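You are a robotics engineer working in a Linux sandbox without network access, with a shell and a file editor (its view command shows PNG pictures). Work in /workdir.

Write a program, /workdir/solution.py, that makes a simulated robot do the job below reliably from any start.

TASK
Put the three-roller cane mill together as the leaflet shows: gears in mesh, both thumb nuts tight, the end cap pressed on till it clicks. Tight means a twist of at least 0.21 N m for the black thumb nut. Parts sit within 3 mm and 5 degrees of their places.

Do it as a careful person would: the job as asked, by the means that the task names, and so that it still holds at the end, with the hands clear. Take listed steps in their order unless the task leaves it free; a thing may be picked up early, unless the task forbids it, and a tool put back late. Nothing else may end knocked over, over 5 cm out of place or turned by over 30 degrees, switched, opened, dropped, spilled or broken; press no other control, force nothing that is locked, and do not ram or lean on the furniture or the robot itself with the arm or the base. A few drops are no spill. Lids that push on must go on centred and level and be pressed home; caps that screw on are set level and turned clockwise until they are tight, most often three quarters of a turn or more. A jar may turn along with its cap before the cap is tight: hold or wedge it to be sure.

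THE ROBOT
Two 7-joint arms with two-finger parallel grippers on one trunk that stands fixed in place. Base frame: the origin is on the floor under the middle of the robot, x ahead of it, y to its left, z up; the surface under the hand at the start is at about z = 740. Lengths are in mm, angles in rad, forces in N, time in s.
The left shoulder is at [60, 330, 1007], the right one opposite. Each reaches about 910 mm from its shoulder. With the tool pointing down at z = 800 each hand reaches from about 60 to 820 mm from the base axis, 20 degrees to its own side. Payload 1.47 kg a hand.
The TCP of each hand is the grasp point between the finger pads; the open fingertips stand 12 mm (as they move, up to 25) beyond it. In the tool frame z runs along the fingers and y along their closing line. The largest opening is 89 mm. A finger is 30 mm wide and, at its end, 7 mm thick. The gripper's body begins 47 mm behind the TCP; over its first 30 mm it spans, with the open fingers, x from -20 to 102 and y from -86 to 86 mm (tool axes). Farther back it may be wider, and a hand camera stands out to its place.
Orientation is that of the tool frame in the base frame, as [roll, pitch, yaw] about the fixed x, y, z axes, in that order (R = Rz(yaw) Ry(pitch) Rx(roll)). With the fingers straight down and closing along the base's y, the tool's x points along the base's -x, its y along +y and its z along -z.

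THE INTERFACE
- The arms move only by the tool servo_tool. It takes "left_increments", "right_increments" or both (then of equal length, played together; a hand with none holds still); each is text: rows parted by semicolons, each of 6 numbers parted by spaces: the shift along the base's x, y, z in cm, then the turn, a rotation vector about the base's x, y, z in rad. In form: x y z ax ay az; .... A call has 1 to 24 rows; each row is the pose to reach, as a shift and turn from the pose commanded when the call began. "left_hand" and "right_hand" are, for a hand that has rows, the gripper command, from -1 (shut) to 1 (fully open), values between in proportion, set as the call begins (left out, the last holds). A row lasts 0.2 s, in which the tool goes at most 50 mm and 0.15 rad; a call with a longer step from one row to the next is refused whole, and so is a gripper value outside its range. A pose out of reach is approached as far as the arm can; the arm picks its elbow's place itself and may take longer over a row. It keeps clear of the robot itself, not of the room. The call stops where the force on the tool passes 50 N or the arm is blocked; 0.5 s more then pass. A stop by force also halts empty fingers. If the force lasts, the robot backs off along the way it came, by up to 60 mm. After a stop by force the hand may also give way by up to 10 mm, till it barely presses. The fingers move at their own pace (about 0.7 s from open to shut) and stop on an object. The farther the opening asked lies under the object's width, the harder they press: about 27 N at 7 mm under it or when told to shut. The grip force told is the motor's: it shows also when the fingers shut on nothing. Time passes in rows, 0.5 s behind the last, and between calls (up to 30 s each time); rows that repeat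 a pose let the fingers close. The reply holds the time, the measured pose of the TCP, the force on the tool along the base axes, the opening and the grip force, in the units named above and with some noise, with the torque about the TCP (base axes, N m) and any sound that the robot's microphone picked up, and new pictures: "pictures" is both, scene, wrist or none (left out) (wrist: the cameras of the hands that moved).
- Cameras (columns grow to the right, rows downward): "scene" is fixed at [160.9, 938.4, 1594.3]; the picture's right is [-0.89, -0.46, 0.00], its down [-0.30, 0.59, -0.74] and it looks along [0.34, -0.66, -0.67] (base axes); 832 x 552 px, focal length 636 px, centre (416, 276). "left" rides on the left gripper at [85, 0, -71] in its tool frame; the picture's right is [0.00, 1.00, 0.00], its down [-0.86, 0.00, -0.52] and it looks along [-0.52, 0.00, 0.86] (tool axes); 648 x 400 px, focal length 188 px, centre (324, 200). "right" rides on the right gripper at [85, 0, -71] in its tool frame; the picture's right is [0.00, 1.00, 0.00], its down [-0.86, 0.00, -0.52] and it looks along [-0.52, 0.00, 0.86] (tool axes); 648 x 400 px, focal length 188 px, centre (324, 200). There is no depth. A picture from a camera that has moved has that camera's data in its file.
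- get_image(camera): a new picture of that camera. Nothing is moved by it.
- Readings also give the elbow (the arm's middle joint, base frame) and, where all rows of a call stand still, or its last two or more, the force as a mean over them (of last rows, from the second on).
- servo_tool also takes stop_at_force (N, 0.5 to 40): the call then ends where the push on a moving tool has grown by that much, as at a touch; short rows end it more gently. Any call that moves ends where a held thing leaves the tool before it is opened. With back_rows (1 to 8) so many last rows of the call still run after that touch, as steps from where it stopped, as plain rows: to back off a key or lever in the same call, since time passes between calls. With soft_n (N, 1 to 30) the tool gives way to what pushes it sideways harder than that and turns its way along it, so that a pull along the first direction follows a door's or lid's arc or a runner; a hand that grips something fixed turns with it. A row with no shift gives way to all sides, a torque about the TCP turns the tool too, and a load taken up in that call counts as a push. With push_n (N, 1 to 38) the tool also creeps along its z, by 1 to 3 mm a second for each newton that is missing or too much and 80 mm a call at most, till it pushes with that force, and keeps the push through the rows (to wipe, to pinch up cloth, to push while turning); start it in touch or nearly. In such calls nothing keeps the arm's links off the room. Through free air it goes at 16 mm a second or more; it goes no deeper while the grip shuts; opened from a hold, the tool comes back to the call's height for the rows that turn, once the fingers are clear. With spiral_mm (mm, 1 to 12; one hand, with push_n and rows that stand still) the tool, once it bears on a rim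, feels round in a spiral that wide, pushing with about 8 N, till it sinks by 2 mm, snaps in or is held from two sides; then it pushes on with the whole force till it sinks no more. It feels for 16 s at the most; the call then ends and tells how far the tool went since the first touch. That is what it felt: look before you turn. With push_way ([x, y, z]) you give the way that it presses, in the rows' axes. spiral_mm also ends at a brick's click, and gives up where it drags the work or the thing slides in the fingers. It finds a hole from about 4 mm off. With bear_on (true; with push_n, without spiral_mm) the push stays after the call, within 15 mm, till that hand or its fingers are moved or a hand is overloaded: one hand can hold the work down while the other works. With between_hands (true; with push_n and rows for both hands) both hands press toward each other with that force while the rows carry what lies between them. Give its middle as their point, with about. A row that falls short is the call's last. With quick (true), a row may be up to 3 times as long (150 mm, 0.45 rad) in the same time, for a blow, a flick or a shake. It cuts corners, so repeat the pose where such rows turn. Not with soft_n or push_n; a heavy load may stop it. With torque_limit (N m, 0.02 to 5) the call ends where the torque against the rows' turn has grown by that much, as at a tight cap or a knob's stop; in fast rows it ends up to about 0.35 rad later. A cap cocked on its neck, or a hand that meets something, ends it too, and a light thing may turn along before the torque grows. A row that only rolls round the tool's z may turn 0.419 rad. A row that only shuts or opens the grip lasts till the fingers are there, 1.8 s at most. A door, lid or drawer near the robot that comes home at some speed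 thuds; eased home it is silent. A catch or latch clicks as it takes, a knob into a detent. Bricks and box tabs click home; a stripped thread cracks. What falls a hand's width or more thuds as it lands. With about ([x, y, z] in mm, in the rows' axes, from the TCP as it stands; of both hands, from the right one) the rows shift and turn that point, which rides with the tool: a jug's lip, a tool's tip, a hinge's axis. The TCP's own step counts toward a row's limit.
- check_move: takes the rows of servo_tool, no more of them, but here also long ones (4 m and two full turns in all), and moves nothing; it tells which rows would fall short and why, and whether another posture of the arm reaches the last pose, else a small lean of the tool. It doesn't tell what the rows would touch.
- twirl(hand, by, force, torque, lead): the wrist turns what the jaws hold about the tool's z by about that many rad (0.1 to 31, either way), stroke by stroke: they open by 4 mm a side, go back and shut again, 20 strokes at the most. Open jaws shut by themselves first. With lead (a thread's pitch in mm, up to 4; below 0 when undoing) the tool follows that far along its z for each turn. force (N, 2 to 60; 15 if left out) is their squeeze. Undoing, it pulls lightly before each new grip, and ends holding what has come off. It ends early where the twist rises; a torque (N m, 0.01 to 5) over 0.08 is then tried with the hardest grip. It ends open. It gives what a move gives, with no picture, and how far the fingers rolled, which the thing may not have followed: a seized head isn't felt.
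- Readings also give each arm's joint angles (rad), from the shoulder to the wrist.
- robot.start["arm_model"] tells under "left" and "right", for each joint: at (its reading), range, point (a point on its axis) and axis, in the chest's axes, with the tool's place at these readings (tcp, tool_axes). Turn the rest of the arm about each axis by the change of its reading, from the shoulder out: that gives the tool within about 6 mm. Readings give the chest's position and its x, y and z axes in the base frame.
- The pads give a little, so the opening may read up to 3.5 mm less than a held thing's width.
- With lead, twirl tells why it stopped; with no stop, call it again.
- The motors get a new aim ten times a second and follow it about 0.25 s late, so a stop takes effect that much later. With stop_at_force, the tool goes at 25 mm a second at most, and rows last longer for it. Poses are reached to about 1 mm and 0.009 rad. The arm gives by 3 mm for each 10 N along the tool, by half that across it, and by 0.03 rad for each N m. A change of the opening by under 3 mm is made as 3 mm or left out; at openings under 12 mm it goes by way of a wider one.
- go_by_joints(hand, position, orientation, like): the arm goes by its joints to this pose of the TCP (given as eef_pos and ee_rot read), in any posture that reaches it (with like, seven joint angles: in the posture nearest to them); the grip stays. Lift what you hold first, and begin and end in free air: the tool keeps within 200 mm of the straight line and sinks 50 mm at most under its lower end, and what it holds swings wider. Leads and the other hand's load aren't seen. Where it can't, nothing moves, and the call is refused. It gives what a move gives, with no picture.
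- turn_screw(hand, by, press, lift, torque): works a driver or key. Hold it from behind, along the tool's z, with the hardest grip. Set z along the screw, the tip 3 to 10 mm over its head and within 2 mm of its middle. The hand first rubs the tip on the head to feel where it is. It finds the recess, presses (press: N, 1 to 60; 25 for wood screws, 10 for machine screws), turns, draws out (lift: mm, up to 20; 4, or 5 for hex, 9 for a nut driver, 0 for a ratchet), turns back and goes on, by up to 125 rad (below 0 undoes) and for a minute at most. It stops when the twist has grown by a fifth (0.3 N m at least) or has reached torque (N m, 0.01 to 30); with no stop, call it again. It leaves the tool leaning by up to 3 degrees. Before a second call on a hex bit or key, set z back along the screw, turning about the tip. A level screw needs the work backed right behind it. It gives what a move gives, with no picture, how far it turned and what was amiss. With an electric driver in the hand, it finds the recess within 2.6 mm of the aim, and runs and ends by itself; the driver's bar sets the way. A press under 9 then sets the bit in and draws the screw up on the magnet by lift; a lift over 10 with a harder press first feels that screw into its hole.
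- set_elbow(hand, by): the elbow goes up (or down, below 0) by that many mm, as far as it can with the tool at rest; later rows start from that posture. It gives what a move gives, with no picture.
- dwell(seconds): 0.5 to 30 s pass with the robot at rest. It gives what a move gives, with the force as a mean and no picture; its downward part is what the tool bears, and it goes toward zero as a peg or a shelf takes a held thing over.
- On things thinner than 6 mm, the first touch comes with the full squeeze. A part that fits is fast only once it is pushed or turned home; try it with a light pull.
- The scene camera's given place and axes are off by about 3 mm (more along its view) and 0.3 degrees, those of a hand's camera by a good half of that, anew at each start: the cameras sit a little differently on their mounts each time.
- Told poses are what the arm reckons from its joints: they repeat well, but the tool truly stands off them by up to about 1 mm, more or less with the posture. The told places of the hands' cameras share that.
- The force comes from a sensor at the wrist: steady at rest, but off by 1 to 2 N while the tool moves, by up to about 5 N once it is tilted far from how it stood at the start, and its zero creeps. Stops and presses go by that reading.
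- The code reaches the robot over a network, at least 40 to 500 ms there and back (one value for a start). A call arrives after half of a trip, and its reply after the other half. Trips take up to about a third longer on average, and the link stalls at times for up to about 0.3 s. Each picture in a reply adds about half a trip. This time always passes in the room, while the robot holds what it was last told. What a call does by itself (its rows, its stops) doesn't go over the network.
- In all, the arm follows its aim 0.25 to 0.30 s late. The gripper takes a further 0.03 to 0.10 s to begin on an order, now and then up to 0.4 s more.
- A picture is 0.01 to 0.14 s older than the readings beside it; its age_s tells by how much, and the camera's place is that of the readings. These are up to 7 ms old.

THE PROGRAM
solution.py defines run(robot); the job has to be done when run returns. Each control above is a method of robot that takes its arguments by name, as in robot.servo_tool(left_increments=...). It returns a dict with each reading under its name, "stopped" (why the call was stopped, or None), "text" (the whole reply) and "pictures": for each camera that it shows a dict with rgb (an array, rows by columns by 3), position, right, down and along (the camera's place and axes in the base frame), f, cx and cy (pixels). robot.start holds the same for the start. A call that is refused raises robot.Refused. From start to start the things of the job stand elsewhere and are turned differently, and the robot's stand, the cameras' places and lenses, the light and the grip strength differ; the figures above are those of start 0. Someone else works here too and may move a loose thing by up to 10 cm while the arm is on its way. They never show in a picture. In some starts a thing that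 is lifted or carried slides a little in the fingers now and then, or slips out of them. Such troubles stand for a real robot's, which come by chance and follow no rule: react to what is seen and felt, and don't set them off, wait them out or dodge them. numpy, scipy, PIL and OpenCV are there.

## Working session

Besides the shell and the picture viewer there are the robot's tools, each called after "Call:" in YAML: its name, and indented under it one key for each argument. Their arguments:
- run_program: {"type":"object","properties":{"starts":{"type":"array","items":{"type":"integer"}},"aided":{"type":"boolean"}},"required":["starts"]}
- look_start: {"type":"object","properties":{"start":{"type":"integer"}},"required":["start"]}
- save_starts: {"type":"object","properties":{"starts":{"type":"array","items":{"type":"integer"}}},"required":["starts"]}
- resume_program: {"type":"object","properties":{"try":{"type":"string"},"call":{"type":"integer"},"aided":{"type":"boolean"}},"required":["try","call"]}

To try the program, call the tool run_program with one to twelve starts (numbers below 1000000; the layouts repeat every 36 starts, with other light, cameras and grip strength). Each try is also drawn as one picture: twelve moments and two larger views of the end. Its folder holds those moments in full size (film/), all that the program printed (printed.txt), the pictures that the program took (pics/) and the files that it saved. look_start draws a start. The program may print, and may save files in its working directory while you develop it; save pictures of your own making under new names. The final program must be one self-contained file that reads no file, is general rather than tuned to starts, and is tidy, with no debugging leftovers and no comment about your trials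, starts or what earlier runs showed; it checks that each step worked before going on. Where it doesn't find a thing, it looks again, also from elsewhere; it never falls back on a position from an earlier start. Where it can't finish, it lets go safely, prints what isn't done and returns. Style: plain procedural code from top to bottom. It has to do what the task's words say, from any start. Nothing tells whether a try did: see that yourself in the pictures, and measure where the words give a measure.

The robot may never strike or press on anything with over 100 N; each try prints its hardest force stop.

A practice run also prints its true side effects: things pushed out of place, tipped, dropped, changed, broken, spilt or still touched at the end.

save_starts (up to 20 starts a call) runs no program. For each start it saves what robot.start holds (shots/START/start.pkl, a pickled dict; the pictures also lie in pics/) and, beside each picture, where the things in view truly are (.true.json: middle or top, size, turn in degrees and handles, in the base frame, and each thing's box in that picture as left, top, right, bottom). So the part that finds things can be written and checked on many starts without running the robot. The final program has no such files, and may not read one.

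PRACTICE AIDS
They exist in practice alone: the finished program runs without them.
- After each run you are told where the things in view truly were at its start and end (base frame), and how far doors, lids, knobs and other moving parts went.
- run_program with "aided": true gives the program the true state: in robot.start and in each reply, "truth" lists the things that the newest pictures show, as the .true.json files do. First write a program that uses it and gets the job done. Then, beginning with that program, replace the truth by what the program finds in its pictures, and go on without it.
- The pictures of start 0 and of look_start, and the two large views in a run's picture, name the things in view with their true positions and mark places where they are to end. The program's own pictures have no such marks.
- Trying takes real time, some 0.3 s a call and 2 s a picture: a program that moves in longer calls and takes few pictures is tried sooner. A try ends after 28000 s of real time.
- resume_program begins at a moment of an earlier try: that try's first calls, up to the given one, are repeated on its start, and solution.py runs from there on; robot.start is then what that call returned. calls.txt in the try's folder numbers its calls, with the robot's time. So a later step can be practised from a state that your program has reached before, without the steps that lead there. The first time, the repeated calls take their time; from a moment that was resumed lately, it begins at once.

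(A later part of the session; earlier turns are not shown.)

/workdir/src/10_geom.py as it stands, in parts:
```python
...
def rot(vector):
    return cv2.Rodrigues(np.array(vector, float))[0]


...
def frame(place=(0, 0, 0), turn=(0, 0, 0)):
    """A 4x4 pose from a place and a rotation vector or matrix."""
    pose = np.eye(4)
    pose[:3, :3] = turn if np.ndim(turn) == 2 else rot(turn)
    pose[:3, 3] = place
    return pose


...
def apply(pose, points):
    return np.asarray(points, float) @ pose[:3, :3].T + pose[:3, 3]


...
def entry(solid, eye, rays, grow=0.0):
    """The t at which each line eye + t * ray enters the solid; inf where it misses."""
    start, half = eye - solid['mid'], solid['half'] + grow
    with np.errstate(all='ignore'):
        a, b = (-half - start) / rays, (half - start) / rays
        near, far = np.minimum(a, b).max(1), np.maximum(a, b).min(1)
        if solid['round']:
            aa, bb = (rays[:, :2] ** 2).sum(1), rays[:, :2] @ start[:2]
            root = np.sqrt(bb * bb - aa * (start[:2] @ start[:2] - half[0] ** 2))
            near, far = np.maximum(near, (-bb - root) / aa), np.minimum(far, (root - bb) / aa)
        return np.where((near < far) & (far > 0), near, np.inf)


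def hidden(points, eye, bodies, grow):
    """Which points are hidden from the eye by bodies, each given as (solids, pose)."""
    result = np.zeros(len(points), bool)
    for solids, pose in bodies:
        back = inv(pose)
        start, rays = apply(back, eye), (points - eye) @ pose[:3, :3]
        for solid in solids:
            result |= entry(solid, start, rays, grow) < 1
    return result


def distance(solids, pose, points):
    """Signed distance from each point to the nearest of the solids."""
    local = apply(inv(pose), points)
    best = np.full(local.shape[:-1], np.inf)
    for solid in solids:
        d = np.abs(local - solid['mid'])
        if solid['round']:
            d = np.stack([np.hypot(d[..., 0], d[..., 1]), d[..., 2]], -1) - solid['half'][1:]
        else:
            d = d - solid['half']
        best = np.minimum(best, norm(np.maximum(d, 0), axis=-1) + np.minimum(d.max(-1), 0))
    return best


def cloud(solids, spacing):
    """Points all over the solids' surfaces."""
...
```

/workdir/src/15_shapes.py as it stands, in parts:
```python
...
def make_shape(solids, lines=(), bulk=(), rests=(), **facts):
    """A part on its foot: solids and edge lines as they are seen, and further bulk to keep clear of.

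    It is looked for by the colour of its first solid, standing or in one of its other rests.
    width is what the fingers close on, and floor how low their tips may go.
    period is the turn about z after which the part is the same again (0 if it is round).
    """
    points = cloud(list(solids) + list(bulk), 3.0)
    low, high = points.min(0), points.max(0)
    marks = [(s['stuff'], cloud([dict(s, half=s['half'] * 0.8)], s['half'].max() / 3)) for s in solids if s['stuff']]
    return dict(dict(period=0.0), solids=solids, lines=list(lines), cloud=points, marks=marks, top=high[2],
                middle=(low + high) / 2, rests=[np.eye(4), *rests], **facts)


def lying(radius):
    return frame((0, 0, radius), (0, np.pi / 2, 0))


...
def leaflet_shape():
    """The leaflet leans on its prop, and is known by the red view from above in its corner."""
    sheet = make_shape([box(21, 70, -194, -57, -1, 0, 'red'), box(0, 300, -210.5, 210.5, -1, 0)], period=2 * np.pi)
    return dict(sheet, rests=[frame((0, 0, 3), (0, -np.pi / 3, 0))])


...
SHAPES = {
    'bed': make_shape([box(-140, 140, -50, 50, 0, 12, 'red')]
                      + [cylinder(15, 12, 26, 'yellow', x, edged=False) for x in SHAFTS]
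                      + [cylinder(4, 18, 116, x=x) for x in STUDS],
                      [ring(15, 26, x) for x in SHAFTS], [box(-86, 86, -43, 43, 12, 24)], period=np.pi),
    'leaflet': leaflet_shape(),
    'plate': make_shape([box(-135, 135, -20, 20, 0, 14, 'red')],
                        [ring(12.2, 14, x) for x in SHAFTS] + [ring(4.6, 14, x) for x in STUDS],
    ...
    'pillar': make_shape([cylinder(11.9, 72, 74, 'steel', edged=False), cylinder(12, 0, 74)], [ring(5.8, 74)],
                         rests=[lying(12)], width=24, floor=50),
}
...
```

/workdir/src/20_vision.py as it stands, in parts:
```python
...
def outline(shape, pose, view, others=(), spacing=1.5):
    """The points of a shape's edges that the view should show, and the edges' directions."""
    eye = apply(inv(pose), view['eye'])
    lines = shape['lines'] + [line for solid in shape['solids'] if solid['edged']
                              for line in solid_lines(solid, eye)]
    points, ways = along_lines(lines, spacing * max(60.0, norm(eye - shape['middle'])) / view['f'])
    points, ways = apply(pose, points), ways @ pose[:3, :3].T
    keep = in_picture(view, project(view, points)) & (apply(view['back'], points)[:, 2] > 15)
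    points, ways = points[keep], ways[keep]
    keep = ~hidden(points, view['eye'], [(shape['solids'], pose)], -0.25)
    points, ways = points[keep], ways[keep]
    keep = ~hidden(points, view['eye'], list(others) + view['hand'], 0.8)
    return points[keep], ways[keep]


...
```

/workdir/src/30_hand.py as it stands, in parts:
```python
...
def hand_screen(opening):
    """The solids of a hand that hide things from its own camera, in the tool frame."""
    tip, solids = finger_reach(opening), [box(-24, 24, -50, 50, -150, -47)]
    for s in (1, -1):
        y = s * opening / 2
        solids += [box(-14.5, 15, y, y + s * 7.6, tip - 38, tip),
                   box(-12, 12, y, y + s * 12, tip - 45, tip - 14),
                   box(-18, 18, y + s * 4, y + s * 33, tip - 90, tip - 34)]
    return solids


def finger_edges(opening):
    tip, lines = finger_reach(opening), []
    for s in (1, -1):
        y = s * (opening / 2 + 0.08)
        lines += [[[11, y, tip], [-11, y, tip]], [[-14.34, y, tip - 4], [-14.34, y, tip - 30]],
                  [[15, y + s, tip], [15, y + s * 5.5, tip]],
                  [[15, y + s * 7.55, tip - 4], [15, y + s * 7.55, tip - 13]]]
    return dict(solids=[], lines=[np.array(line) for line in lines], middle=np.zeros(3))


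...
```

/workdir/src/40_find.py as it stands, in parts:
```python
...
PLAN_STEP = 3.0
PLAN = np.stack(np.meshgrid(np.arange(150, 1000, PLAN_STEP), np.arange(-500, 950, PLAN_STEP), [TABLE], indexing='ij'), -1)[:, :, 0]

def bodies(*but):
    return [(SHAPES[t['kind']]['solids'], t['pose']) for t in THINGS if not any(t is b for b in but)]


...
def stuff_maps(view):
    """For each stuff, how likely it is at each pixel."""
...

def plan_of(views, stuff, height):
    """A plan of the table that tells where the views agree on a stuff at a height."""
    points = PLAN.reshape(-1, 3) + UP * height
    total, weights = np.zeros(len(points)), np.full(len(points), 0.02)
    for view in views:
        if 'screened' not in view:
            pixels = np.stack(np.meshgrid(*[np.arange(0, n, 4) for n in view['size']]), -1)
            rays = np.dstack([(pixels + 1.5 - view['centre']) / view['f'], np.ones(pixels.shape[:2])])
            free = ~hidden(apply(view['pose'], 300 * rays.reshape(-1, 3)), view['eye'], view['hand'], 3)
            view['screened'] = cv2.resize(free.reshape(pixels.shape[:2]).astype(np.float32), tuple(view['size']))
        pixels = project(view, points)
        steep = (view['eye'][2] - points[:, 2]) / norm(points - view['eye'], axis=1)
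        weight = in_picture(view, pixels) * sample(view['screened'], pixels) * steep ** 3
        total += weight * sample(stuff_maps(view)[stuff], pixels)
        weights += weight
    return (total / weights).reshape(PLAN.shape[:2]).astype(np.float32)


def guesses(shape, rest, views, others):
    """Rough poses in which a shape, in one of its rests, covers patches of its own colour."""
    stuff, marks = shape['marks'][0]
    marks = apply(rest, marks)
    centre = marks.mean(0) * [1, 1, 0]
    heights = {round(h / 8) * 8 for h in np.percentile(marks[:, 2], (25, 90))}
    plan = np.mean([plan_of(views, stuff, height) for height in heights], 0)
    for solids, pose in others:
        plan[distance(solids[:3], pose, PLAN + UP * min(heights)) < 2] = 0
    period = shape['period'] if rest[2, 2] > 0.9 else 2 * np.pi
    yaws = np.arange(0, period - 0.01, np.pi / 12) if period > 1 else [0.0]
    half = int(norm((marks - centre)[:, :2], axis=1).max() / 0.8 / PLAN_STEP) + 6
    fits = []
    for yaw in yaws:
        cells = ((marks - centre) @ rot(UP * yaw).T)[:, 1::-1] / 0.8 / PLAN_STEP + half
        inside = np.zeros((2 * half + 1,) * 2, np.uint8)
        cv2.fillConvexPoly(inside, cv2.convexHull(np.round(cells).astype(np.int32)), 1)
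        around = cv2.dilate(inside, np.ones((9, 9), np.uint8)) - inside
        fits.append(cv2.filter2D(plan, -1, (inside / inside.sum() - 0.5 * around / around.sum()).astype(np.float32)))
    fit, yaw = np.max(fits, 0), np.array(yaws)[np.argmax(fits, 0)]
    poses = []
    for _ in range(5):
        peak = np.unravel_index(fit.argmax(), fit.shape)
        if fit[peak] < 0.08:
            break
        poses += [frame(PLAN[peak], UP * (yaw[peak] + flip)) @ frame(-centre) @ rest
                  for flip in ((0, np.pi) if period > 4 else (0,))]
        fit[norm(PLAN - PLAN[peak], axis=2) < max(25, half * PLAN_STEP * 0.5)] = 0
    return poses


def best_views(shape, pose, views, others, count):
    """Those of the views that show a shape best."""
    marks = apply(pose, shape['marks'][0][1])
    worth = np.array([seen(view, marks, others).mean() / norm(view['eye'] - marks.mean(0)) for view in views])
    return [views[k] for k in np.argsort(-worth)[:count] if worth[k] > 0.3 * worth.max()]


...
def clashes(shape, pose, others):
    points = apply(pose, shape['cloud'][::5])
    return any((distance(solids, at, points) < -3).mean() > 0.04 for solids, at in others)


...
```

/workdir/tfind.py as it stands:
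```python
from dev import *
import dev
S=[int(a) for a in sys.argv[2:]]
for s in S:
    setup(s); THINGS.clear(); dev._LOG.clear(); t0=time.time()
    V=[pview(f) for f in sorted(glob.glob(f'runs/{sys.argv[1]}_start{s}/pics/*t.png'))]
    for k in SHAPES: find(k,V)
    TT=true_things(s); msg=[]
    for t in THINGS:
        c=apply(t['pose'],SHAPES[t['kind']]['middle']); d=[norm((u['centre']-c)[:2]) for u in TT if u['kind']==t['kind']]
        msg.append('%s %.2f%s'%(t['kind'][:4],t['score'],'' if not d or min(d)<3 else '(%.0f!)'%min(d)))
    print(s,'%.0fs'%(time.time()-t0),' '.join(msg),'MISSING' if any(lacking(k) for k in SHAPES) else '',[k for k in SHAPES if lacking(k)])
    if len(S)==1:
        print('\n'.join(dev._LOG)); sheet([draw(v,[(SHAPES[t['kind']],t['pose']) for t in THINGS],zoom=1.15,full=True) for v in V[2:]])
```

View /workdir/v/m.png

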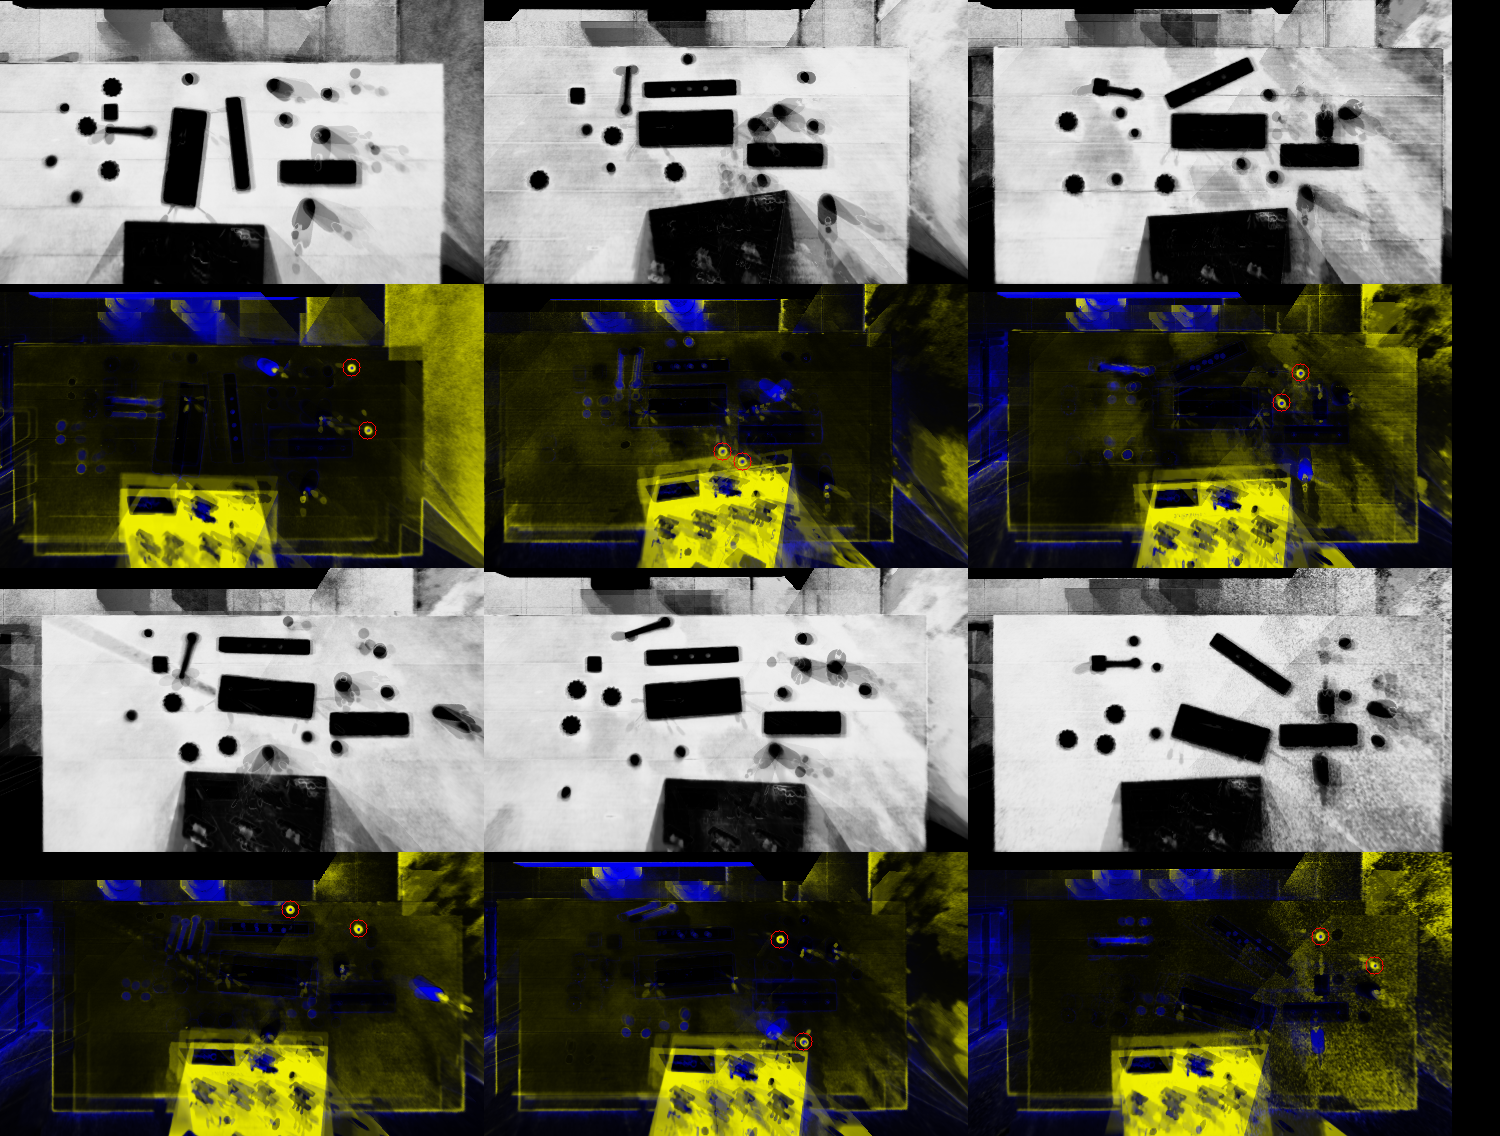

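```bash
cd /workdir && python - <<'EOF'
s=open('src/40_find.py').read()
a=s.index("def plan_of"); b=s.index("def guesses")
s=s[:a]+'''def plan_of(views, stuff, height):
    """A plan of the table that tells where the views agree on a stuff at a height."""
    total, weights = 0.0, 0.02
    for view in views:
        if 'worth' not in view:
            pixels = np.stack(np.meshgrid(*[np.arange(1.5, n, 4) for n in view['size']]), -1)
            rays = np.dstack([(pixels - view['centre']) / view['f'], np.ones(pixels.shape[:2])]) @ view['pose'][:3, :3].T
            free = ~hidden(view['eye'] + 300 * rays.reshape(-1, 3), view['eye'], view['hand'], 3)
            worth = free.reshape(rays.shape[:2]) * np.maximum(0, -rays[..., 2] / norm(rays, axis=2)) ** 3
            view['worth'] = cv2.resize(worth.astype(np.float32), tuple(view['size']))
        lens = np.array([[view['f'], 0, view['centre'][0]], [0, view['f'], view['centre'][1]], [0, 0, 1]])
        cells = np.array([[0, PLAN_STEP, PLAN[0, 0, 0]], [PLAN_STEP, 0, PLAN[0, 0, 1]], [0, 0, TABLE + height], [0, 0, 1]])
        both = cv2.warpPerspective(np.dstack([stuff_maps(view)[stuff] * view['worth'], view['worth']]),
                                   lens @ view['back'][:3] @ cells, PLAN.shape[1::-1],
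                                   flags=cv2.INTER_LINEAR | cv2.WARP_INVERSE_MAP)
        total, weights = total + both[..., 0], weights + both[..., 1]
    return total / weights


def find_table(views):
    """Marks the cells of the plan that lie on the table top."""
    plan = plan_of(views, 'table', 0)
    profile = np.median(plan[:90, 100:330], 1)
    front = np.argmax(profile[3:] - profile[:-3]) + 2
    NOW['table'] = np.outer(np.arange(len(plan)) >= front, np.percentile(plan[front:250], 85, axis=0) > 0.5)


def height_map(*but):
    """How high things stand on the plan, in cells of half its step."""
    heights = np.zeros(2 * np.array(PLAN.shape[:2]), np.float32)
    for thing in THINGS:
        if not any(thing is other for other in but):
            points = apply(thing['pose'], SHAPES[thing['kind']]['cloud'])
            np.maximum.at(heights, cells_of(points), points[:, 2] - TABLE)
    return cv2.morphologyEx(heights, cv2.MORPH_CLOSE, np.ones((3, 3), np.uint8))


def cells_of(points):
    return tuple(np.clip(np.rint((points[..., k] - PLAN[0, 0, k]) * (2 / PLAN_STEP)).astype(int), 0, 2 * PLAN.shape[k] - 1)
                 for k in (0, 1))


'''+s[b:]
s=s.replace("def guesses(shape, rest, views, others):","def guesses(shape, rest, views):")
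s=s.replace('''    for solids, pose in others:
        plan[distance(solids[:3], pose, PLAN + UP * min(heights)) < 2] = 0
''','''    free = NOW['table'] & (height_map()[::2, ::2] < min(heights) + 8)
''')
s=s.replace("fit, yaw = np.max(fits, 0), np","fit, yaw = np.max(fits, 0) * free, np")
s=s.replace('''        if fit[peak] < 0.08:
            break
''','''        if fit[peak] < max(0.06, 0.3 * first):
            break
''').replace('''    poses = []
    for _ in range(5):''','''    poses, first = [], fit.max()
    for _ in range(6 if half < 20 else 3):''')
s=s.replace("guesses(shape, rest, views, others):\n            chosen","guesses(shape, rest, views):\n            chosen")
open('src/40_find.py','w').write(s)
s=open('tfind.py').read()
s=s.replace("    for k in SHAPES: find","    find_table(V)\n    for k in SHAPES: find")
open('tfind.py','w').write(s)
EOF
python -m cProfile -s cumtime tfind.py 005 6 | cut -c1-260 | head -50
```

```text
6 27s bed 0.66 leaf 0.76 plat 0.84 rack 0.70 dark 0.65 pale 0.58 pale 0.55 cran 0.36(13!) gear 0.49 gear 0.47 gear 0.41 bush 0.79 bush 0.79 bush 0.78 nut 0.79 nut 0.77 cap 0.84 pill 0.52(661!) pill 0.30(492!) MISSING ['block']
   0.0 #0 find bed [((0.66), [540.0, 250.0, 741.0]), ((0.21), [541.0, 340.0, 740.0]), ((0.21), [541.0, 172.0, 740.0])]
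   0.0 #0 find leaflet [((0.76), [781.0, 247.0, 746.0]), ((0.35), [447.0, 167.0, 744.0]), ((0.3), [542.0, 52.0, 743.0]), ((0.28), [289.0, 372.0, 744.0]), ((0.26), [839.0, -2.0, 743.0])]
   0.0 #0 find plate [((0.84), [397.0, 220.0, 739.0]), ((0.54), [366.0, 286.0, 739.0]), ((0.52), [428.0, 154.0, 739.0])]
   0.0 #0 find rack [((0.7), [611.0, 550.0, 741.0]), ((0.45), [611.0, 492.0, 740.0]), ((0.42), [611.0, 611.0, 740.0])]
   0.0 #0 find dark roller [((0.65), [718.0, 510.0, 740.0]), ((0.35), [679.0, 515.0, 764.0]), ((0.3), [704.0, 509.0, 740.0]), ((0.3), [770.0, 507.0, 766.0]), ((0.3), [794.0, 508.0, 766.0])]
   0.0 #0 find pale roller [((0.58), [568.0, 564.0, 764.0]), ((0.55), [487.0, 627.0, 740.0]), ((0.53), [479.0, 563.0, 761.0]), ((0.23), [584.0, 579.0, 761.0]), ((0.23), [504.0, 553.0, 740.0])]
   0.0 #0 find crank [((0.36), [430.0, 19.0, 743.0]), ((0.35), [431.0, 19.0, 742.0]), ((0.32), [172.0, -135.0, 740.0]), ((0.31), [409.0, -101.0, 741.0]), ((0.31), [408.0, -96.0, 743.0])]
   0.0 #0 find gear [((0.49), [511.0, -201.0, 740.0]), ((0.47), [696.0, 90.0, 741.0]), ((0.41), [697.0, -181.0, 740.0]), ((0.23), [433.0, 399.0, 740.0]), ((0.19), [639.0, 322.0, 740.0])]
   0.0 #0 find bush [((0.79), [430.0, 398.0, 740.0]), ((0.79), [674.0, 415.0, 740.0]), ((0.78), [636.0, 317.0, 740.0])]
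   0.0 #0 find nut [((0.79), [682.0, -57.0, 740.0]), ((0.77), [486.0, -44.0, 740.0]), ((0.65), [429.0, 6.0, 740.0]), ((0.28), [178.0, -80.0, 740.0]), ((0.27), [175.0, -100.0, 740.0])]
   0.0 #0 find cap [((0.84), [547.0, -1.0, 740.0]), ((0.28), [932.0, 934.0, 740.0]), ((0.28), [916.0, -449.0, 740.0]), ((0.26), [971.0, 934.0, 740.0]), ((0.23), [835.0, -444.0, 740.0])]
   0.0 #0 find block [(0, [490.0, 649.0, 740.0])]
   0.0 #0 find pillar [((0.52), [263.0, -160.0, 752.0]), ((0.43), [203.0, -167.0, 740.0]), ((0.3), [866.0, 83.0, 752.0]), ((0.3), [803.0, 330.0, 740.0]), ((0.29), [825.0, 142.0, 740.0])]
         5191285 function calls (5175727 primitive calls) in 28.479 seconds

   Ordered by: cumulative time

   ncalls  tottime  percall  cumtime  percall filename:lineno(function)
    406/1    0.005    0.000   28.481   28.481 {built-in method builtins.exec}
        1    0.001    0.001   28.481   28.481 tfind.py:1(<module>)
       13    0.003    0.000   25.416    1.955 40_find.py:148(find)
       98    0.005    0.000   12.100    0.123 40_find.py:128(settle)
       17    0.190    0.011    9.732    0.572 40_find.py:78(guesses)
      100    0.236    0.002    7.821    0.078 20_vision.py:117(refine)
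      199    7.771    0.039    7.771    0.039 {filter2D}
     2209    0.173    0.000    7.606    0.003 20_vision.py:49(outline)
     5652    0.621    0.000    7.432    0.001 10_geom.py:118(hidden)
   101314    3.369    0.000    5.924    0.000 10_geom.py:105(entry)
      190    0.577    0.003    5.356    0.028 20_vision.py:69(edge_scores)
      100    0.005    0.000    4.597    0.046 20_vision.py:90(search)
   317448    3.581    0.000    3.581    0.000 {method 'reduce' of 'numpy.ufunc' objects}
     1226    0.024    0.000    2.379    0.002 40_find.py:13(seen)
       34    0.189    0.006    2.204    0.065 40_find.py:36(plan_of)
    19451    1.106    0.000    2.107    0.000 20_vision.py:20(project)
     2118    0.381    0.000    1.924    0.001 20_vision.py:64(normals)
      111    0.009    0.000    1.766    0.016 40_find.py:108(best_views)
       98    0.008    0.000    1.539    0.016 40_find.py:115(likeness)
        1    0.000    0.000    1.452    1.452 40_find.py:55(find_table)
       57    0.004    0.000    1.403    0.025 __init__.py:1(<module>)
     2209    0.605    0.000    1.355    0.001 10_geom.py:90(along_lines)
    62796    1.294    0.000    1.317    0.000 10_geom.py:25(apply)
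      602    0.926    0.002    1.290    0.002 40_find.py:20(stuff_maps)
    30881    0.339    0.000    1.285    0.000 _linalg.py:2623(norm)
   104834    0.074    0.000    1.065    0.000 {method 'max' of 'numpy.ndarray' objects}
   104834    0.042    0.000    0.991    0.000 _methods.py:41(_amax)
   101328    0.065    0.000    0.935    0.000 {method 'min' of 'numpy.ndarray' objects}
   101328    0.036    0.000    0.869    0.000 _methods.py:45(_amin)
    35966    0.380    0.000    0.795    0.000 _linalg.py:557(inv)
    70886    0.052    0.000    0.773    0.000 {method 'sum' of 'numpy.ndarray' objects}
```

```bash
cd /workdir && python - <<'EOF'
s=open('src/10_geom.py').read()
a=s.index("def hidden"); b=s.index("def distance")
s=s[:a]+'''def hidden(points, eye, bodies, grow):
    """Which points are hidden from the eye by bodies, each given as (shape, pose)."""
    result, rays = np.zeros(len(points), bool), points - eye
    squares = (rays * rays).sum(1)
    for shape, pose in bodies:
        middle = apply(pose, shape['middle']) - eye
        part = np.clip(rays @ middle / squares, 0, 1)
        near = np.flatnonzero(part * (part * squares - 2 * rays @ middle) + middle @ middle < (shape['radius'] + 3) ** 2)
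        if len(near):
            start, turned_rays = (eye - pose[:3, 3]) @ pose[:3, :3], rays[near] @ pose[:3, :3]
            for solid in shape['solids']:
                result[near] |= entry(solid, start, turned_rays, grow) < 1
    return result


'''+s[b:]
s=s.replace("near, far = np.minimum(a, b).max(1), np.maximum(a, b).min(1)","near, far = np.maximum.reduce(list(np.minimum(a, b).T)), np.minimum.reduce(list(np.maximum(a, b).T))")
open('src/10_geom.py','w').write(s)
s=open('src/15_shapes.py').read()
s=s.replace("middle=(low + high) / 2, rests","middle=(low + high) / 2, radius=norm(high - low) / 2, rests")
s=s.replace("dict(dict(period=0.0),","dict(dict(period=0.0, hole=0.0),")
s=s.replace("rests=[lying(12)], width=24, floor=50","width=24, floor=50, hole=4.5")
open('src/15_shapes.py','w').write(s)
s=open('src/20_vision.py').read()
s=s.replace("[(shape['solids'], pose)], -0.25","[(shape, pose)], -0.25")
open('src/20_vision.py','w').write(s)
s=open('src/30_hand.py').read()
s=s.replace("    return solids\n","    return dict(solids=solids, middle=np.array([0, 0, -50]), radius=120)\n").replace("middle=np.zeros(3))","middle=np.zeros(3), radius=0)")
open('src/30_hand.py','w').write(s)
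s=open('src/40_find.py').read()
s=s.replace("[(SHAPES[t['kind']]['solids'], t['pose']) for","[(SHAPES[t['kind']], t['pose']) for")
s=s.replace("(distance(solids, at, points) < -3).mean() > 0.04 for solids, at in others","(distance(other['solids'], at, points) < -3).mean() > 0.04 for other, at in others")
a=s.index("def find_table"); b=s.index("def height_map")
s=s[:a]+s[b:]
a=s.index("def guesses"); b=s.index("def best_views")
s=s[:a]+'''def guesses(shape, rest, views):
    """Rough poses in which a shape, in one of its rests, covers patches of its own colour."""
    stuff = shape['marks'][0][0]
    patches = [apply(rest, marks) for other, marks in shape['marks'] if other == stuff]
    centre = patches[0].mean(0) * [1, 1, 0]
    heights = {round(h / 4) * 4 for h in np.percentile(patches[0][:, 2], (25, 90))}
    plan = np.mean([plan_of(views, stuff, height) for height in heights], 0)
    period = shape['period'] if rest[2, 2] > 0.9 else 2 * np.pi
    yaws = np.arange(0, period - 0.01, np.pi / 12) if period > 1 else [0.0]
    half = int(norm((np.vstack(patches) - centre)[:, :2], axis=1).max() / PLAN_STEP * 1.1) + 7
    plan, fits = np.pad(plan, half), []
    for yaw in yaws:
        inside, hole = np.zeros((2, 2 * half + 1, 2 * half + 1), np.float32)
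        for patch in patches:
            cells = ((patch - centre) @ rot(UP * yaw).T)[:, 1::-1] / PLAN_STEP + half
            cv2.fillConvexPoly(inside, cv2.convexHull(np.rint(cells).astype(np.int32)), 1)
        around = cv2.dilate(inside, np.ones((11, 11))) - cv2.dilate(inside, np.ones((3, 3)))
        hole[half, half] = shape['hole']
        pattern = inside / inside.sum() - 0.5 * around / around.sum() - hole
        fits.append(cv2.matchTemplate(plan, pattern, cv2.TM_CCORR))
    fit = np.max(fits, 0) * (height_map()[::2, ::2] < min(heights) + 8)
    poses, first = [], fit.max()
    for _ in range(6 if half < 20 else 3):
        peak = np.unravel_index(fit.argmax(), fit.shape)
        if fit[peak] < max(0.06, 0.3 * first):
            break
        yaw = yaws[np.argmax([f[peak] for f in fits])]
        poses += [frame(PLAN[peak], UP * (yaw + flip)) @ frame(-centre) @ rest
                  for flip in ((0, np.pi) if period > 4 else (0,))]
        fit[norm(PLAN - PLAN[peak], axis=2) < max(25, half * PLAN_STEP * 0.6)] = 0
    return poses


'''+s[b:]
s=s.replace("np.arange(150, 1000, PLAN_STEP), np.arange(-500, 950, PLAN_STEP)","np.arange(205, 960, PLAN_STEP), np.arange(-450, 900, PLAN_STEP)")
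open('src/40_find.py','w').write(s)
s=open('src/15_shapes.py').read()
s=s.replace("hole=4.5","hole=0.4")
open('src/15_shapes.py','w').write(s)
s=open('tfind.py').read()
s=s.replace("    find_table(V)\n","")
open('tfind.py','w').write(s)
EOF
python tfind.py 005 0 1 2 3 4 5 > v/o1.txt & python tfind.py 005 6 7 8 9 10 11 > v/o2.txt; wait; cat v/o1.txt v/o2.txt
```

```text
0 13s bed 0.35(20!) leaf 0.69 plat 0.65(23!) rack 0.57 dark 0.65 pale 0.58 pale 0.56 cran 0.61 gear 0.49 gear 0.37 gear 0.34 bush 0.80 bush 0.79 bush 0.77 nut 0.80 nut 0.79 cap 0.79 bloc 0.63 pill 0.60 pill 0.48  []
1 12s bed 0.41(56!) leaf 0.71 plat 0.71(22!) rack 0.48 dark 0.57 pale 0.56 pale 0.50 cran 0.63 gear 0.44 gear 0.39 gear 0.35 bush 0.77 bush 0.76 bush 0.75 nut 0.78 nut 0.77 cap 0.82 bloc 0.64 pill 0.58 pill 0.52  []
2 12s bed 0.35(56!) leaf 0.74 plat 0.68(25!) rack 0.55 dark 0.60 pale 0.59 pale 0.58 cran 0.63 gear 0.36 gear 0.36 gear 0.29 bush 0.79 bush 0.78 bush 0.73 nut 0.75 nut 0.74 cap 0.83 bloc 0.67 pill 0.56 pill 0.48  []
3 13s bed 0.34(23!) leaf 0.40 plat 0.25(385!) rack 0.59 dark 0.63 pale 0.57 pale 0.55 cran 0.65 gear 0.41 gear 0.39 gear 0.34 bush 0.81 bush 0.81 bush 0.78 nut 0.80 nut 0.78 cap 0.83 bloc 0.63 pill 0.54 pill 0.50  []
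4 13s bed 0.33(29!) leaf 0.75 plat 0.67(23!) rack 0.52 dark 0.62 pale 0.59(3!) pale 0.47(30!) cran 0.62 gear 0.41 gear 0.41 gear 0.32 bush 0.83 bush 0.77 bush 0.76 nut 0.79 nut 0.73 cap 0.82 bloc 0.63 pill 0.57 pill 0.40  []
5 12s bed 0.33(35!) leaf 0.75 plat 0.66(23!) rack 0.48 dark 0.56 pale 0.57 pale 0.53 cran 0.62 gear 0.44 gear 0.37 gear 0.35 bush 0.76 bush 0.76 bush 0.69 nut 0.81 nut 0.70 cap 0.82 pill 0.59 pill 0.57 MISSING ['block']
6 13s bed 0.34(56!) leaf 0.76 plat 0.69(22!) rack 0.56 dark 0.65 pale 0.55 pale 0.49 cran 0.61 gear 0.49 gear 0.47 gear 0.41 bush 0.79 bush 0.79 bush 0.74 nut 0.79 nut 0.77 cap 0.84 pill 0.55 pill 0.48 MISSING ['block']
7 12s bed 0.36(20!) leaf 0.33 rack 0.49 dark 0.67 pale 0.54(3!) pale 0.51 cran 0.64 gear 0.38 gear 0.32 gear 0.27 bush 0.77 bush 0.76 bush 0.73 nut 0.81 nut 0.77 cap 0.83 bloc 0.57 pill 0.54 pill 0.35(592!) MISSING ['plate']
8 12s bed 0.28(26!) leaf 0.73 plat 0.66(24!) rack 0.55 dark 0.68 pale 0.56 pale 0.52 cran 0.59 gear 0.51 gear 0.45 gear 0.44 bush 0.81 bush 0.81 bush 0.80 nut 0.79 nut 0.78 cap 0.79 bloc 0.65 pill 0.56 pill 0.50  []
9 12s bed 0.33(37!) leaf 0.69 plat 0.67(23!) rack 0.58 dark 0.61 pale 0.58 pale 0.54 cran 0.64 gear 0.55 gear 0.45 gear 0.44 bush 0.78 bush 0.77 nut 0.81 nut 0.72 cap 0.80 bloc 0.64 pill 0.60 pill 0.54 MISSING ['bush']
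10 12s bed 0.37(21!) leaf 0.73 plat 0.65(23!) rack 0.49 dark 0.57(53!) pale 0.53 pale 0.38(7!) cran 0.63 gear 0.39 gear 0.39 gear 0.37 bush 0.78 bush 0.69 bush 0.68 nut 0.79 nut 0.76 cap 0.80 pill 0.51 pill 0.47 MISSING ['block']
11 13s bed 0.33(21!) leaf 0.72 plat 0.68(21!) rack 0.56 dark 0.65 pale 0.53(4!) pale 0.52(29!) cran 0.64 gear 0.37 gear 0.32 gear 0.29 bush 0.77(3!) bush 0.77(4!) bush 0.73(4!) nut 0.81 nut 0.65 cap 0.71 bloc 0.57 pill 0.55 pill 0.50(3!)  []
```

```bash
cd /workdir && python - <<'EOF'
s=open('src/40_find.py').read()
s=s.replace("patches = [apply(rest, marks) for other, marks in shape['marks'] if other == stuff]","patches = [apply(rest, cloud([solid], 4.0)) for solid in shape['solids'] if solid['stuff'] == stuff]")
s=s.replace("/ PLAN_STEP * 1.1) + 7","/ PLAN_STEP) + 7")
s=s.replace("        around = cv2.dilate(inside, np.ones((11, 11))) - cv2.dilate(inside, np.ones((3, 3)))\n","        around = cv2.dilate(inside, np.ones((9, 9))) - inside\n")
s=s.replace("np.percentile(patches[0][:, 2], (25, 90))","np.percentile(patches[0][:, 2], (35, 80))")
open('src/40_find.py','w').write(s)
EOF
python tfind.py 005 0 1 2 3 4 5 > v/o1.txt & python tfind.py 005 6 7 8 9 10 11 > v/o2.txt; wait; cat v/o1.txt v/o2.txt
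```

```text
0 15s bed 0.71 leaf 0.40 rack 0.71 dark 0.65 pale 0.58 pale 0.56 cran 0.35(24!) gear 0.48 gear 0.38 gear 0.34 bush 0.80 bush 0.79 bush 0.77 nut 0.80 nut 0.79 cap 0.79 bloc 0.63 pill 0.60 pill 0.48 MISSING ['plate']
1 16s bed 0.69 leaf 0.37 plat 0.83 rack 0.64 dark 0.26(234!) pale 0.55 pale 0.53 cran 0.63 gear 0.44 gear 0.39 gear 0.35 bush 0.77 bush 0.77 bush 0.76 nut 0.78 nut 0.77 cap 0.82 bloc 0.64 pill 0.60 pill 0.51  []
2 14s bed 0.72 leaf 0.43 rack 0.70 dark 0.59 pale 0.59 pale 0.58 cran 0.63 gear 0.36 gear 0.36 gear 0.29 bush 0.79 bush 0.78 bush 0.72 nut 0.75 nut 0.73 cap 0.83 bloc 0.67 pill 0.56 pill 0.48 MISSING ['plate']
3 15s bed 0.73 leaf 0.39 plat 0.25(382!) rack 0.71 dark 0.63 pale 0.57 pale 0.27(540!) cran 0.65 gear 0.42 gear 0.39 gear 0.34 bush 0.81 bush 0.80 bush 0.78 nut 0.80 nut 0.78 cap 0.83 bloc 0.71 pill 0.54 pill 0.54  []
4 14s bed 0.69 leaf 0.44 rack 0.65 dark 0.64 pale 0.59(3!) pale 0.47(29!) cran 0.62 gear 0.46 gear 0.41 gear 0.32 bush 0.83 bush 0.78 bush 0.76 nut 0.79 nut 0.73 cap 0.82 bloc 0.63 pill 0.55 pill 0.39 MISSING ['plate']
5 14s bed 0.72 leaf 0.37 rack 0.63 dark 0.56 pale 0.57 pale 0.53 cran 0.62 gear 0.44 gear 0.37 gear 0.35 bush 0.79 bush 0.69 nut 0.81 nut 0.79 cap 0.82 pill 0.60 pill 0.57 MISSING ['plate', 'bush', 'block']
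6 15s bed 0.66 leaf 0.35 rack 0.70 dark 0.65 pale 0.58 pale 0.55 cran 0.34(19!) gear 0.49 gear 0.47 gear 0.41 bush 0.79 bush 0.79 bush 0.78 nut 0.79 nut 0.76 cap 0.84 pill 0.55 pill 0.48 MISSING ['plate', 'block']
7 15s bed 0.74 leaf 0.42 rack 0.67 dark 0.67 pale 0.54(3!) pale 0.51 cran 0.62 gear 0.38 gear 0.32 gear 0.27 bush 0.77 bush 0.75 bush 0.73 nut 0.81 nut 0.77 cap 0.83 bloc 0.57 pill 0.54 pill 0.33(584!) MISSING ['plate']
8 14s bed 0.74 leaf 0.38 rack 0.68 dark 0.68 pale 0.56 pale 0.52 cran 0.26(117!) gear 0.51 gear 0.45 gear 0.44 bush 0.81 bush 0.81 bush 0.80 nut 0.79 nut 0.78 cap 0.79 bloc 0.66 pill 0.56 pill 0.50 MISSING ['plate']
9 14s bed 0.72 leaf 0.35 plat 0.83 rack 0.71 dark 0.63 pale 0.58 pale 0.54 cran 0.64(4!) gear 0.55 gear 0.46 gear 0.45 bush 0.77 bush 0.67 nut 0.81 nut 0.79 cap 0.84 bloc 0.64 pill 0.54 pill 0.36(301!) MISSING ['bush']
10 15s bed 0.66 leaf 0.40 plat 0.80 rack 0.62 dark 0.57(53!) pale 0.54 pale 0.45 cran 0.63 gear 0.39 gear 0.39 gear 0.37 bush 0.78 bush 0.74 bush 0.68 nut 0.79 nut 0.76 cap 0.80 pill 0.51 pill 0.49 MISSING ['block']
11 15s bed 0.74 leaf 0.41 plat 0.32(402!) rack 0.71 dark 0.64 pale 0.54 pale 0.52(4!) cran 0.64 gear 0.37 gear 0.32 gear 0.29 bush 0.77(3!) bush 0.73(4!) bush 0.63(3!) nut 0.73 nut 0.65 cap 0.71 bloc 0.57 pill 0.61 pill 0.43  []
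```

```bash
cd /workdir && python - <<'EOF'
s=open('src/15_shapes.py').read()
s=s.replace("    'leaflet': leaflet_shape(),\n","").replace("    'rack':","    'leaflet': leaflet_shape(),\n    'rack':")
open('src/15_shapes.py','w').write(s)
EOF
python tfind.py 005 0 1 2 3 4 5 > v/o1.txt & python tfind.py 005 6 7 8 9 10 11 > v/o2.txt; wait; cat v/o1.txt v/o2.txt; python tfind.py 005 10 | cut -c1-250
```

```text
0 16s bed 0.71 plat 0.83 leaf 0.35 rack 0.71 dark 0.65 pale 0.58 pale 0.56 gear 0.38 gear 0.34 bush 0.80 bush 0.79 bush 0.77 nut 0.80 nut 0.79 cap 0.79 bloc 0.63 pill 0.60 pill 0.48 MISSING ['crank', 'gear']
1 12s bed 0.69 plat 0.84 leaf 0.37 rack 0.64 dark 0.26(234!) pale 0.55 pale 0.53 cran 0.63 gear 0.44 gear 0.39 gear 0.35 bush 0.77 bush 0.77 bush 0.76 nut 0.78 nut 0.77 cap 0.82 bloc 0.64 pill 0.60 pill 0.51  []
2 12s bed 0.72 plat 0.85 leaf 0.40 rack 0.70 dark 0.59 pale 0.59 pale 0.58 cran 0.63 gear 0.36 gear 0.36 gear 0.29 bush 0.79 bush 0.78 bush 0.72 nut 0.75 nut 0.73 cap 0.83 bloc 0.67 pill 0.56 pill 0.48  []
3 12s bed 0.73 plat 0.85 leaf 0.38 rack 0.71 dark 0.63 pale 0.57 pale 0.27(540!) cran 0.65 gear 0.42 gear 0.39 gear 0.34 bush 0.81 bush 0.81 bush 0.78 nut 0.80 nut 0.78 cap 0.83 bloc 0.71 pill 0.54 pill 0.50  []
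4 11s bed 0.69 plat 0.80 leaf 0.44 rack 0.65 dark 0.64 pale 0.59(3!) pale 0.47(29!) cran 0.62 gear 0.46 gear 0.41 gear 0.32 bush 0.83 bush 0.78 bush 0.76 nut 0.79 nut 0.73 cap 0.82 bloc 0.63 pill 0.55 pill 0.39  []
5 12s bed 0.72 plat 0.82 leaf 0.36 rack 0.63 dark 0.56 pale 0.57 pale 0.53 cran 0.62 gear 0.44 gear 0.37 gear 0.35 bush 0.79 bush 0.69 nut 0.81 nut 0.79 cap 0.82 pill 0.60 pill 0.57 MISSING ['bush', 'block']
6 15s bed 0.66 plat 0.84 leaf 0.35 rack 0.70 dark 0.65 pale 0.56(31!) pale 0.55 cran 0.61 gear 0.49 gear 0.47 gear 0.41 bush 0.79 bush 0.77 nut 0.79 nut 0.77 cap 0.84 pill 0.55 pill 0.44(666!) MISSING ['bush', 'block']
7 11s bed 0.74 plat 0.82 leaf 0.41 rack 0.67 dark 0.67 pale 0.54(3!) pale 0.51 cran 0.63 gear 0.38 gear 0.32 gear 0.27 bush 0.77 bush 0.75 bush 0.73 nut 0.81 nut 0.77 cap 0.83 bloc 0.57 pill 0.54 pill 0.33(584!)  []
8 13s bed 0.74 plat 0.83 leaf 0.34 rack 0.68 dark 0.68 pale 0.56 pale 0.52 cran 0.59 gear 0.52 gear 0.45 gear 0.44 bush 0.81 bush 0.80 bush 0.80 nut 0.80 nut 0.79 cap 0.79 bloc 0.65 pill 0.58 pill 0.50  []
9 11s bed 0.72 plat 0.83 leaf 0.35 rack 0.71 dark 0.63 pale 0.58 pale 0.54 cran 0.64(4!) gear 0.55 gear 0.46 gear 0.45 bush 0.77 bush 0.67 nut 0.81 nut 0.79 cap 0.84 bloc 0.64 pill 0.54 pill 0.36(301!) MISSING ['bush']
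10 11s bed 0.66 plat 0.81 leaf 0.40 rack 0.62 dark 0.57(53!) pale 0.54 pale 0.45 cran 0.63 gear 0.39 gear 0.39 gear 0.37 bush 0.78 bush 0.74 bush 0.68 nut 0.79 nut 0.76 cap 0.80 pill 0.51 pill 0.49 MISSING ['block']
11 12s bed 0.74 plat 0.82 leaf 0.41 rack 0.71 dark 0.64 pale 0.54 pale 0.52(4!) cran 0.64 gear 0.37 gear 0.32 gear 0.29 bush 0.77(3!) bush 0.73(4!) bush 0.63(3!) nut 0.73 nut 0.65 cap 0.71 bloc 0.57 pill 0.61 pill 0.43  []
10 11s bed 0.66 plat 0.81 leaf 0.40 rack 0.62 dark 0.57(53!) pale 0.54 pale 0.45 cran 0.63 gear 0.39 gear 0.39 gear 0.37 bush 0.78 bush 0.74 bush 0.68 nut 0.79 nut 0.76 cap 0.80 pill 0.51 pill 0.49 MISSING ['block']
   0.0 #0 find bed [((0.66), [642.0, 257.0, 741.0]), ((0.26), [613.0, 165.0, 741.0]), ((0.23), [671.0, 350.0, 739.0])]
   0.0 #0 find plate [((0.81), [437.0, 345.0, 740.0]), ((0.48), [382.0, 266.0, 740.0]), ((0.46), [493.0, 427.0, 737.0])]
   0.0 #0 find leaflet [((0.4), [347.0, 160.0, 742.0]), ((0.31), [601.0, 159.0, 743.0]), ((0.3), [555.0, 77.0, 743.0]), ((0.28), [454.0, 406.0, 743.0]), ((0.17), [612.0, 330.0, 742.0])]
   0.0 #0 find rack [((0.62), [645.0, 547.0, 740.0]), ((0.43), [646.0, 467.0, 740.0]), ((0.39), [644.0, 626.0, 740.0])]
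   0.0 #0 find dark roller [((0.57), [786.0, 558.0, 765.0]), ((0.56), [696.0, 549.0, 765.0]), ((0.4), [726.0, 552.0, 740.0]), ((0.35), [717.0, 551.0, 740.0]), ((0.32), [731.0, 552.0, 765.0])]
   0.0 #0 find pale roller [((0.54), [566.0, 710.0, 740.0]), ((0.45), [593.0, 566.0, 764.0]), ((0.44), [504.0, 567.0, 764.0]), ((0.24), [562.0, 679.0, 763.0]), ((0.23), [544.0, 555.0, 740.0])]
   0.0 #0 find crank [((0.63), [432.0, 1.0, 740.0]), ((0.63), [432.0, 1.0, 741.0]), ((0.32), [433.0, -115.0, 742.0]), ((0.31), [433.0, -115.0, 742.0]), ((0.3), [430.0, -69.0, 741.0])]
   0.0 #0 find gear [((0.39), [584.0, -60.0, 740.0]), ((0.39), [658.0, -201.0, 740.0]), ((0.37), [673.0, -89.0, 740.0]), ((0.24), [373.0, 627.0, 740.0]), ((0.18), [527.0, 628.0, 740.0])]
   0.0 #0 find bush [((0.78), [373.0, 623.0, 740.0]), ((0.74), [528.0, 625.0, 740.0]), ((0.68), [661.0, 719.0, 740.0])]
   0.0 #0 find nut [((0.79), [367.0, -3.0, 740.0]), ((0.76), [641.0, 62.0, 740.0]), ((0.25), [213.0, -82.0, 740.0]), ((0.15), [436.0, -78.0, 740.0]), ((0.09), [437.0, -51.0, 740.0])]
   0.0 #0 find cap [((0.8), [444.0, 65.0, 740.0]), ((0.22), [826.0, -436.0, 740.0]), ((0.2), [851.0, -436.0, 740.0]), ((0.2), [924.0, -437.0, 740.0]), ((0.14), [945.0, -437.0, 740.0])]
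   0.0 #0 find block [(0, [580.0, 727.0, 740.0])]
   0.0 #0 find pillar [((0.51), [490.0, 719.0, 740.0]), ((0.49), [402.0, 557.0, 740.0]), ((0.32), [950.0, 190.0, 740.0]), ((0.3), [822.0, 166.0, 740.0]), ((0.27), [946.0, 293.0, 740.0])]
```

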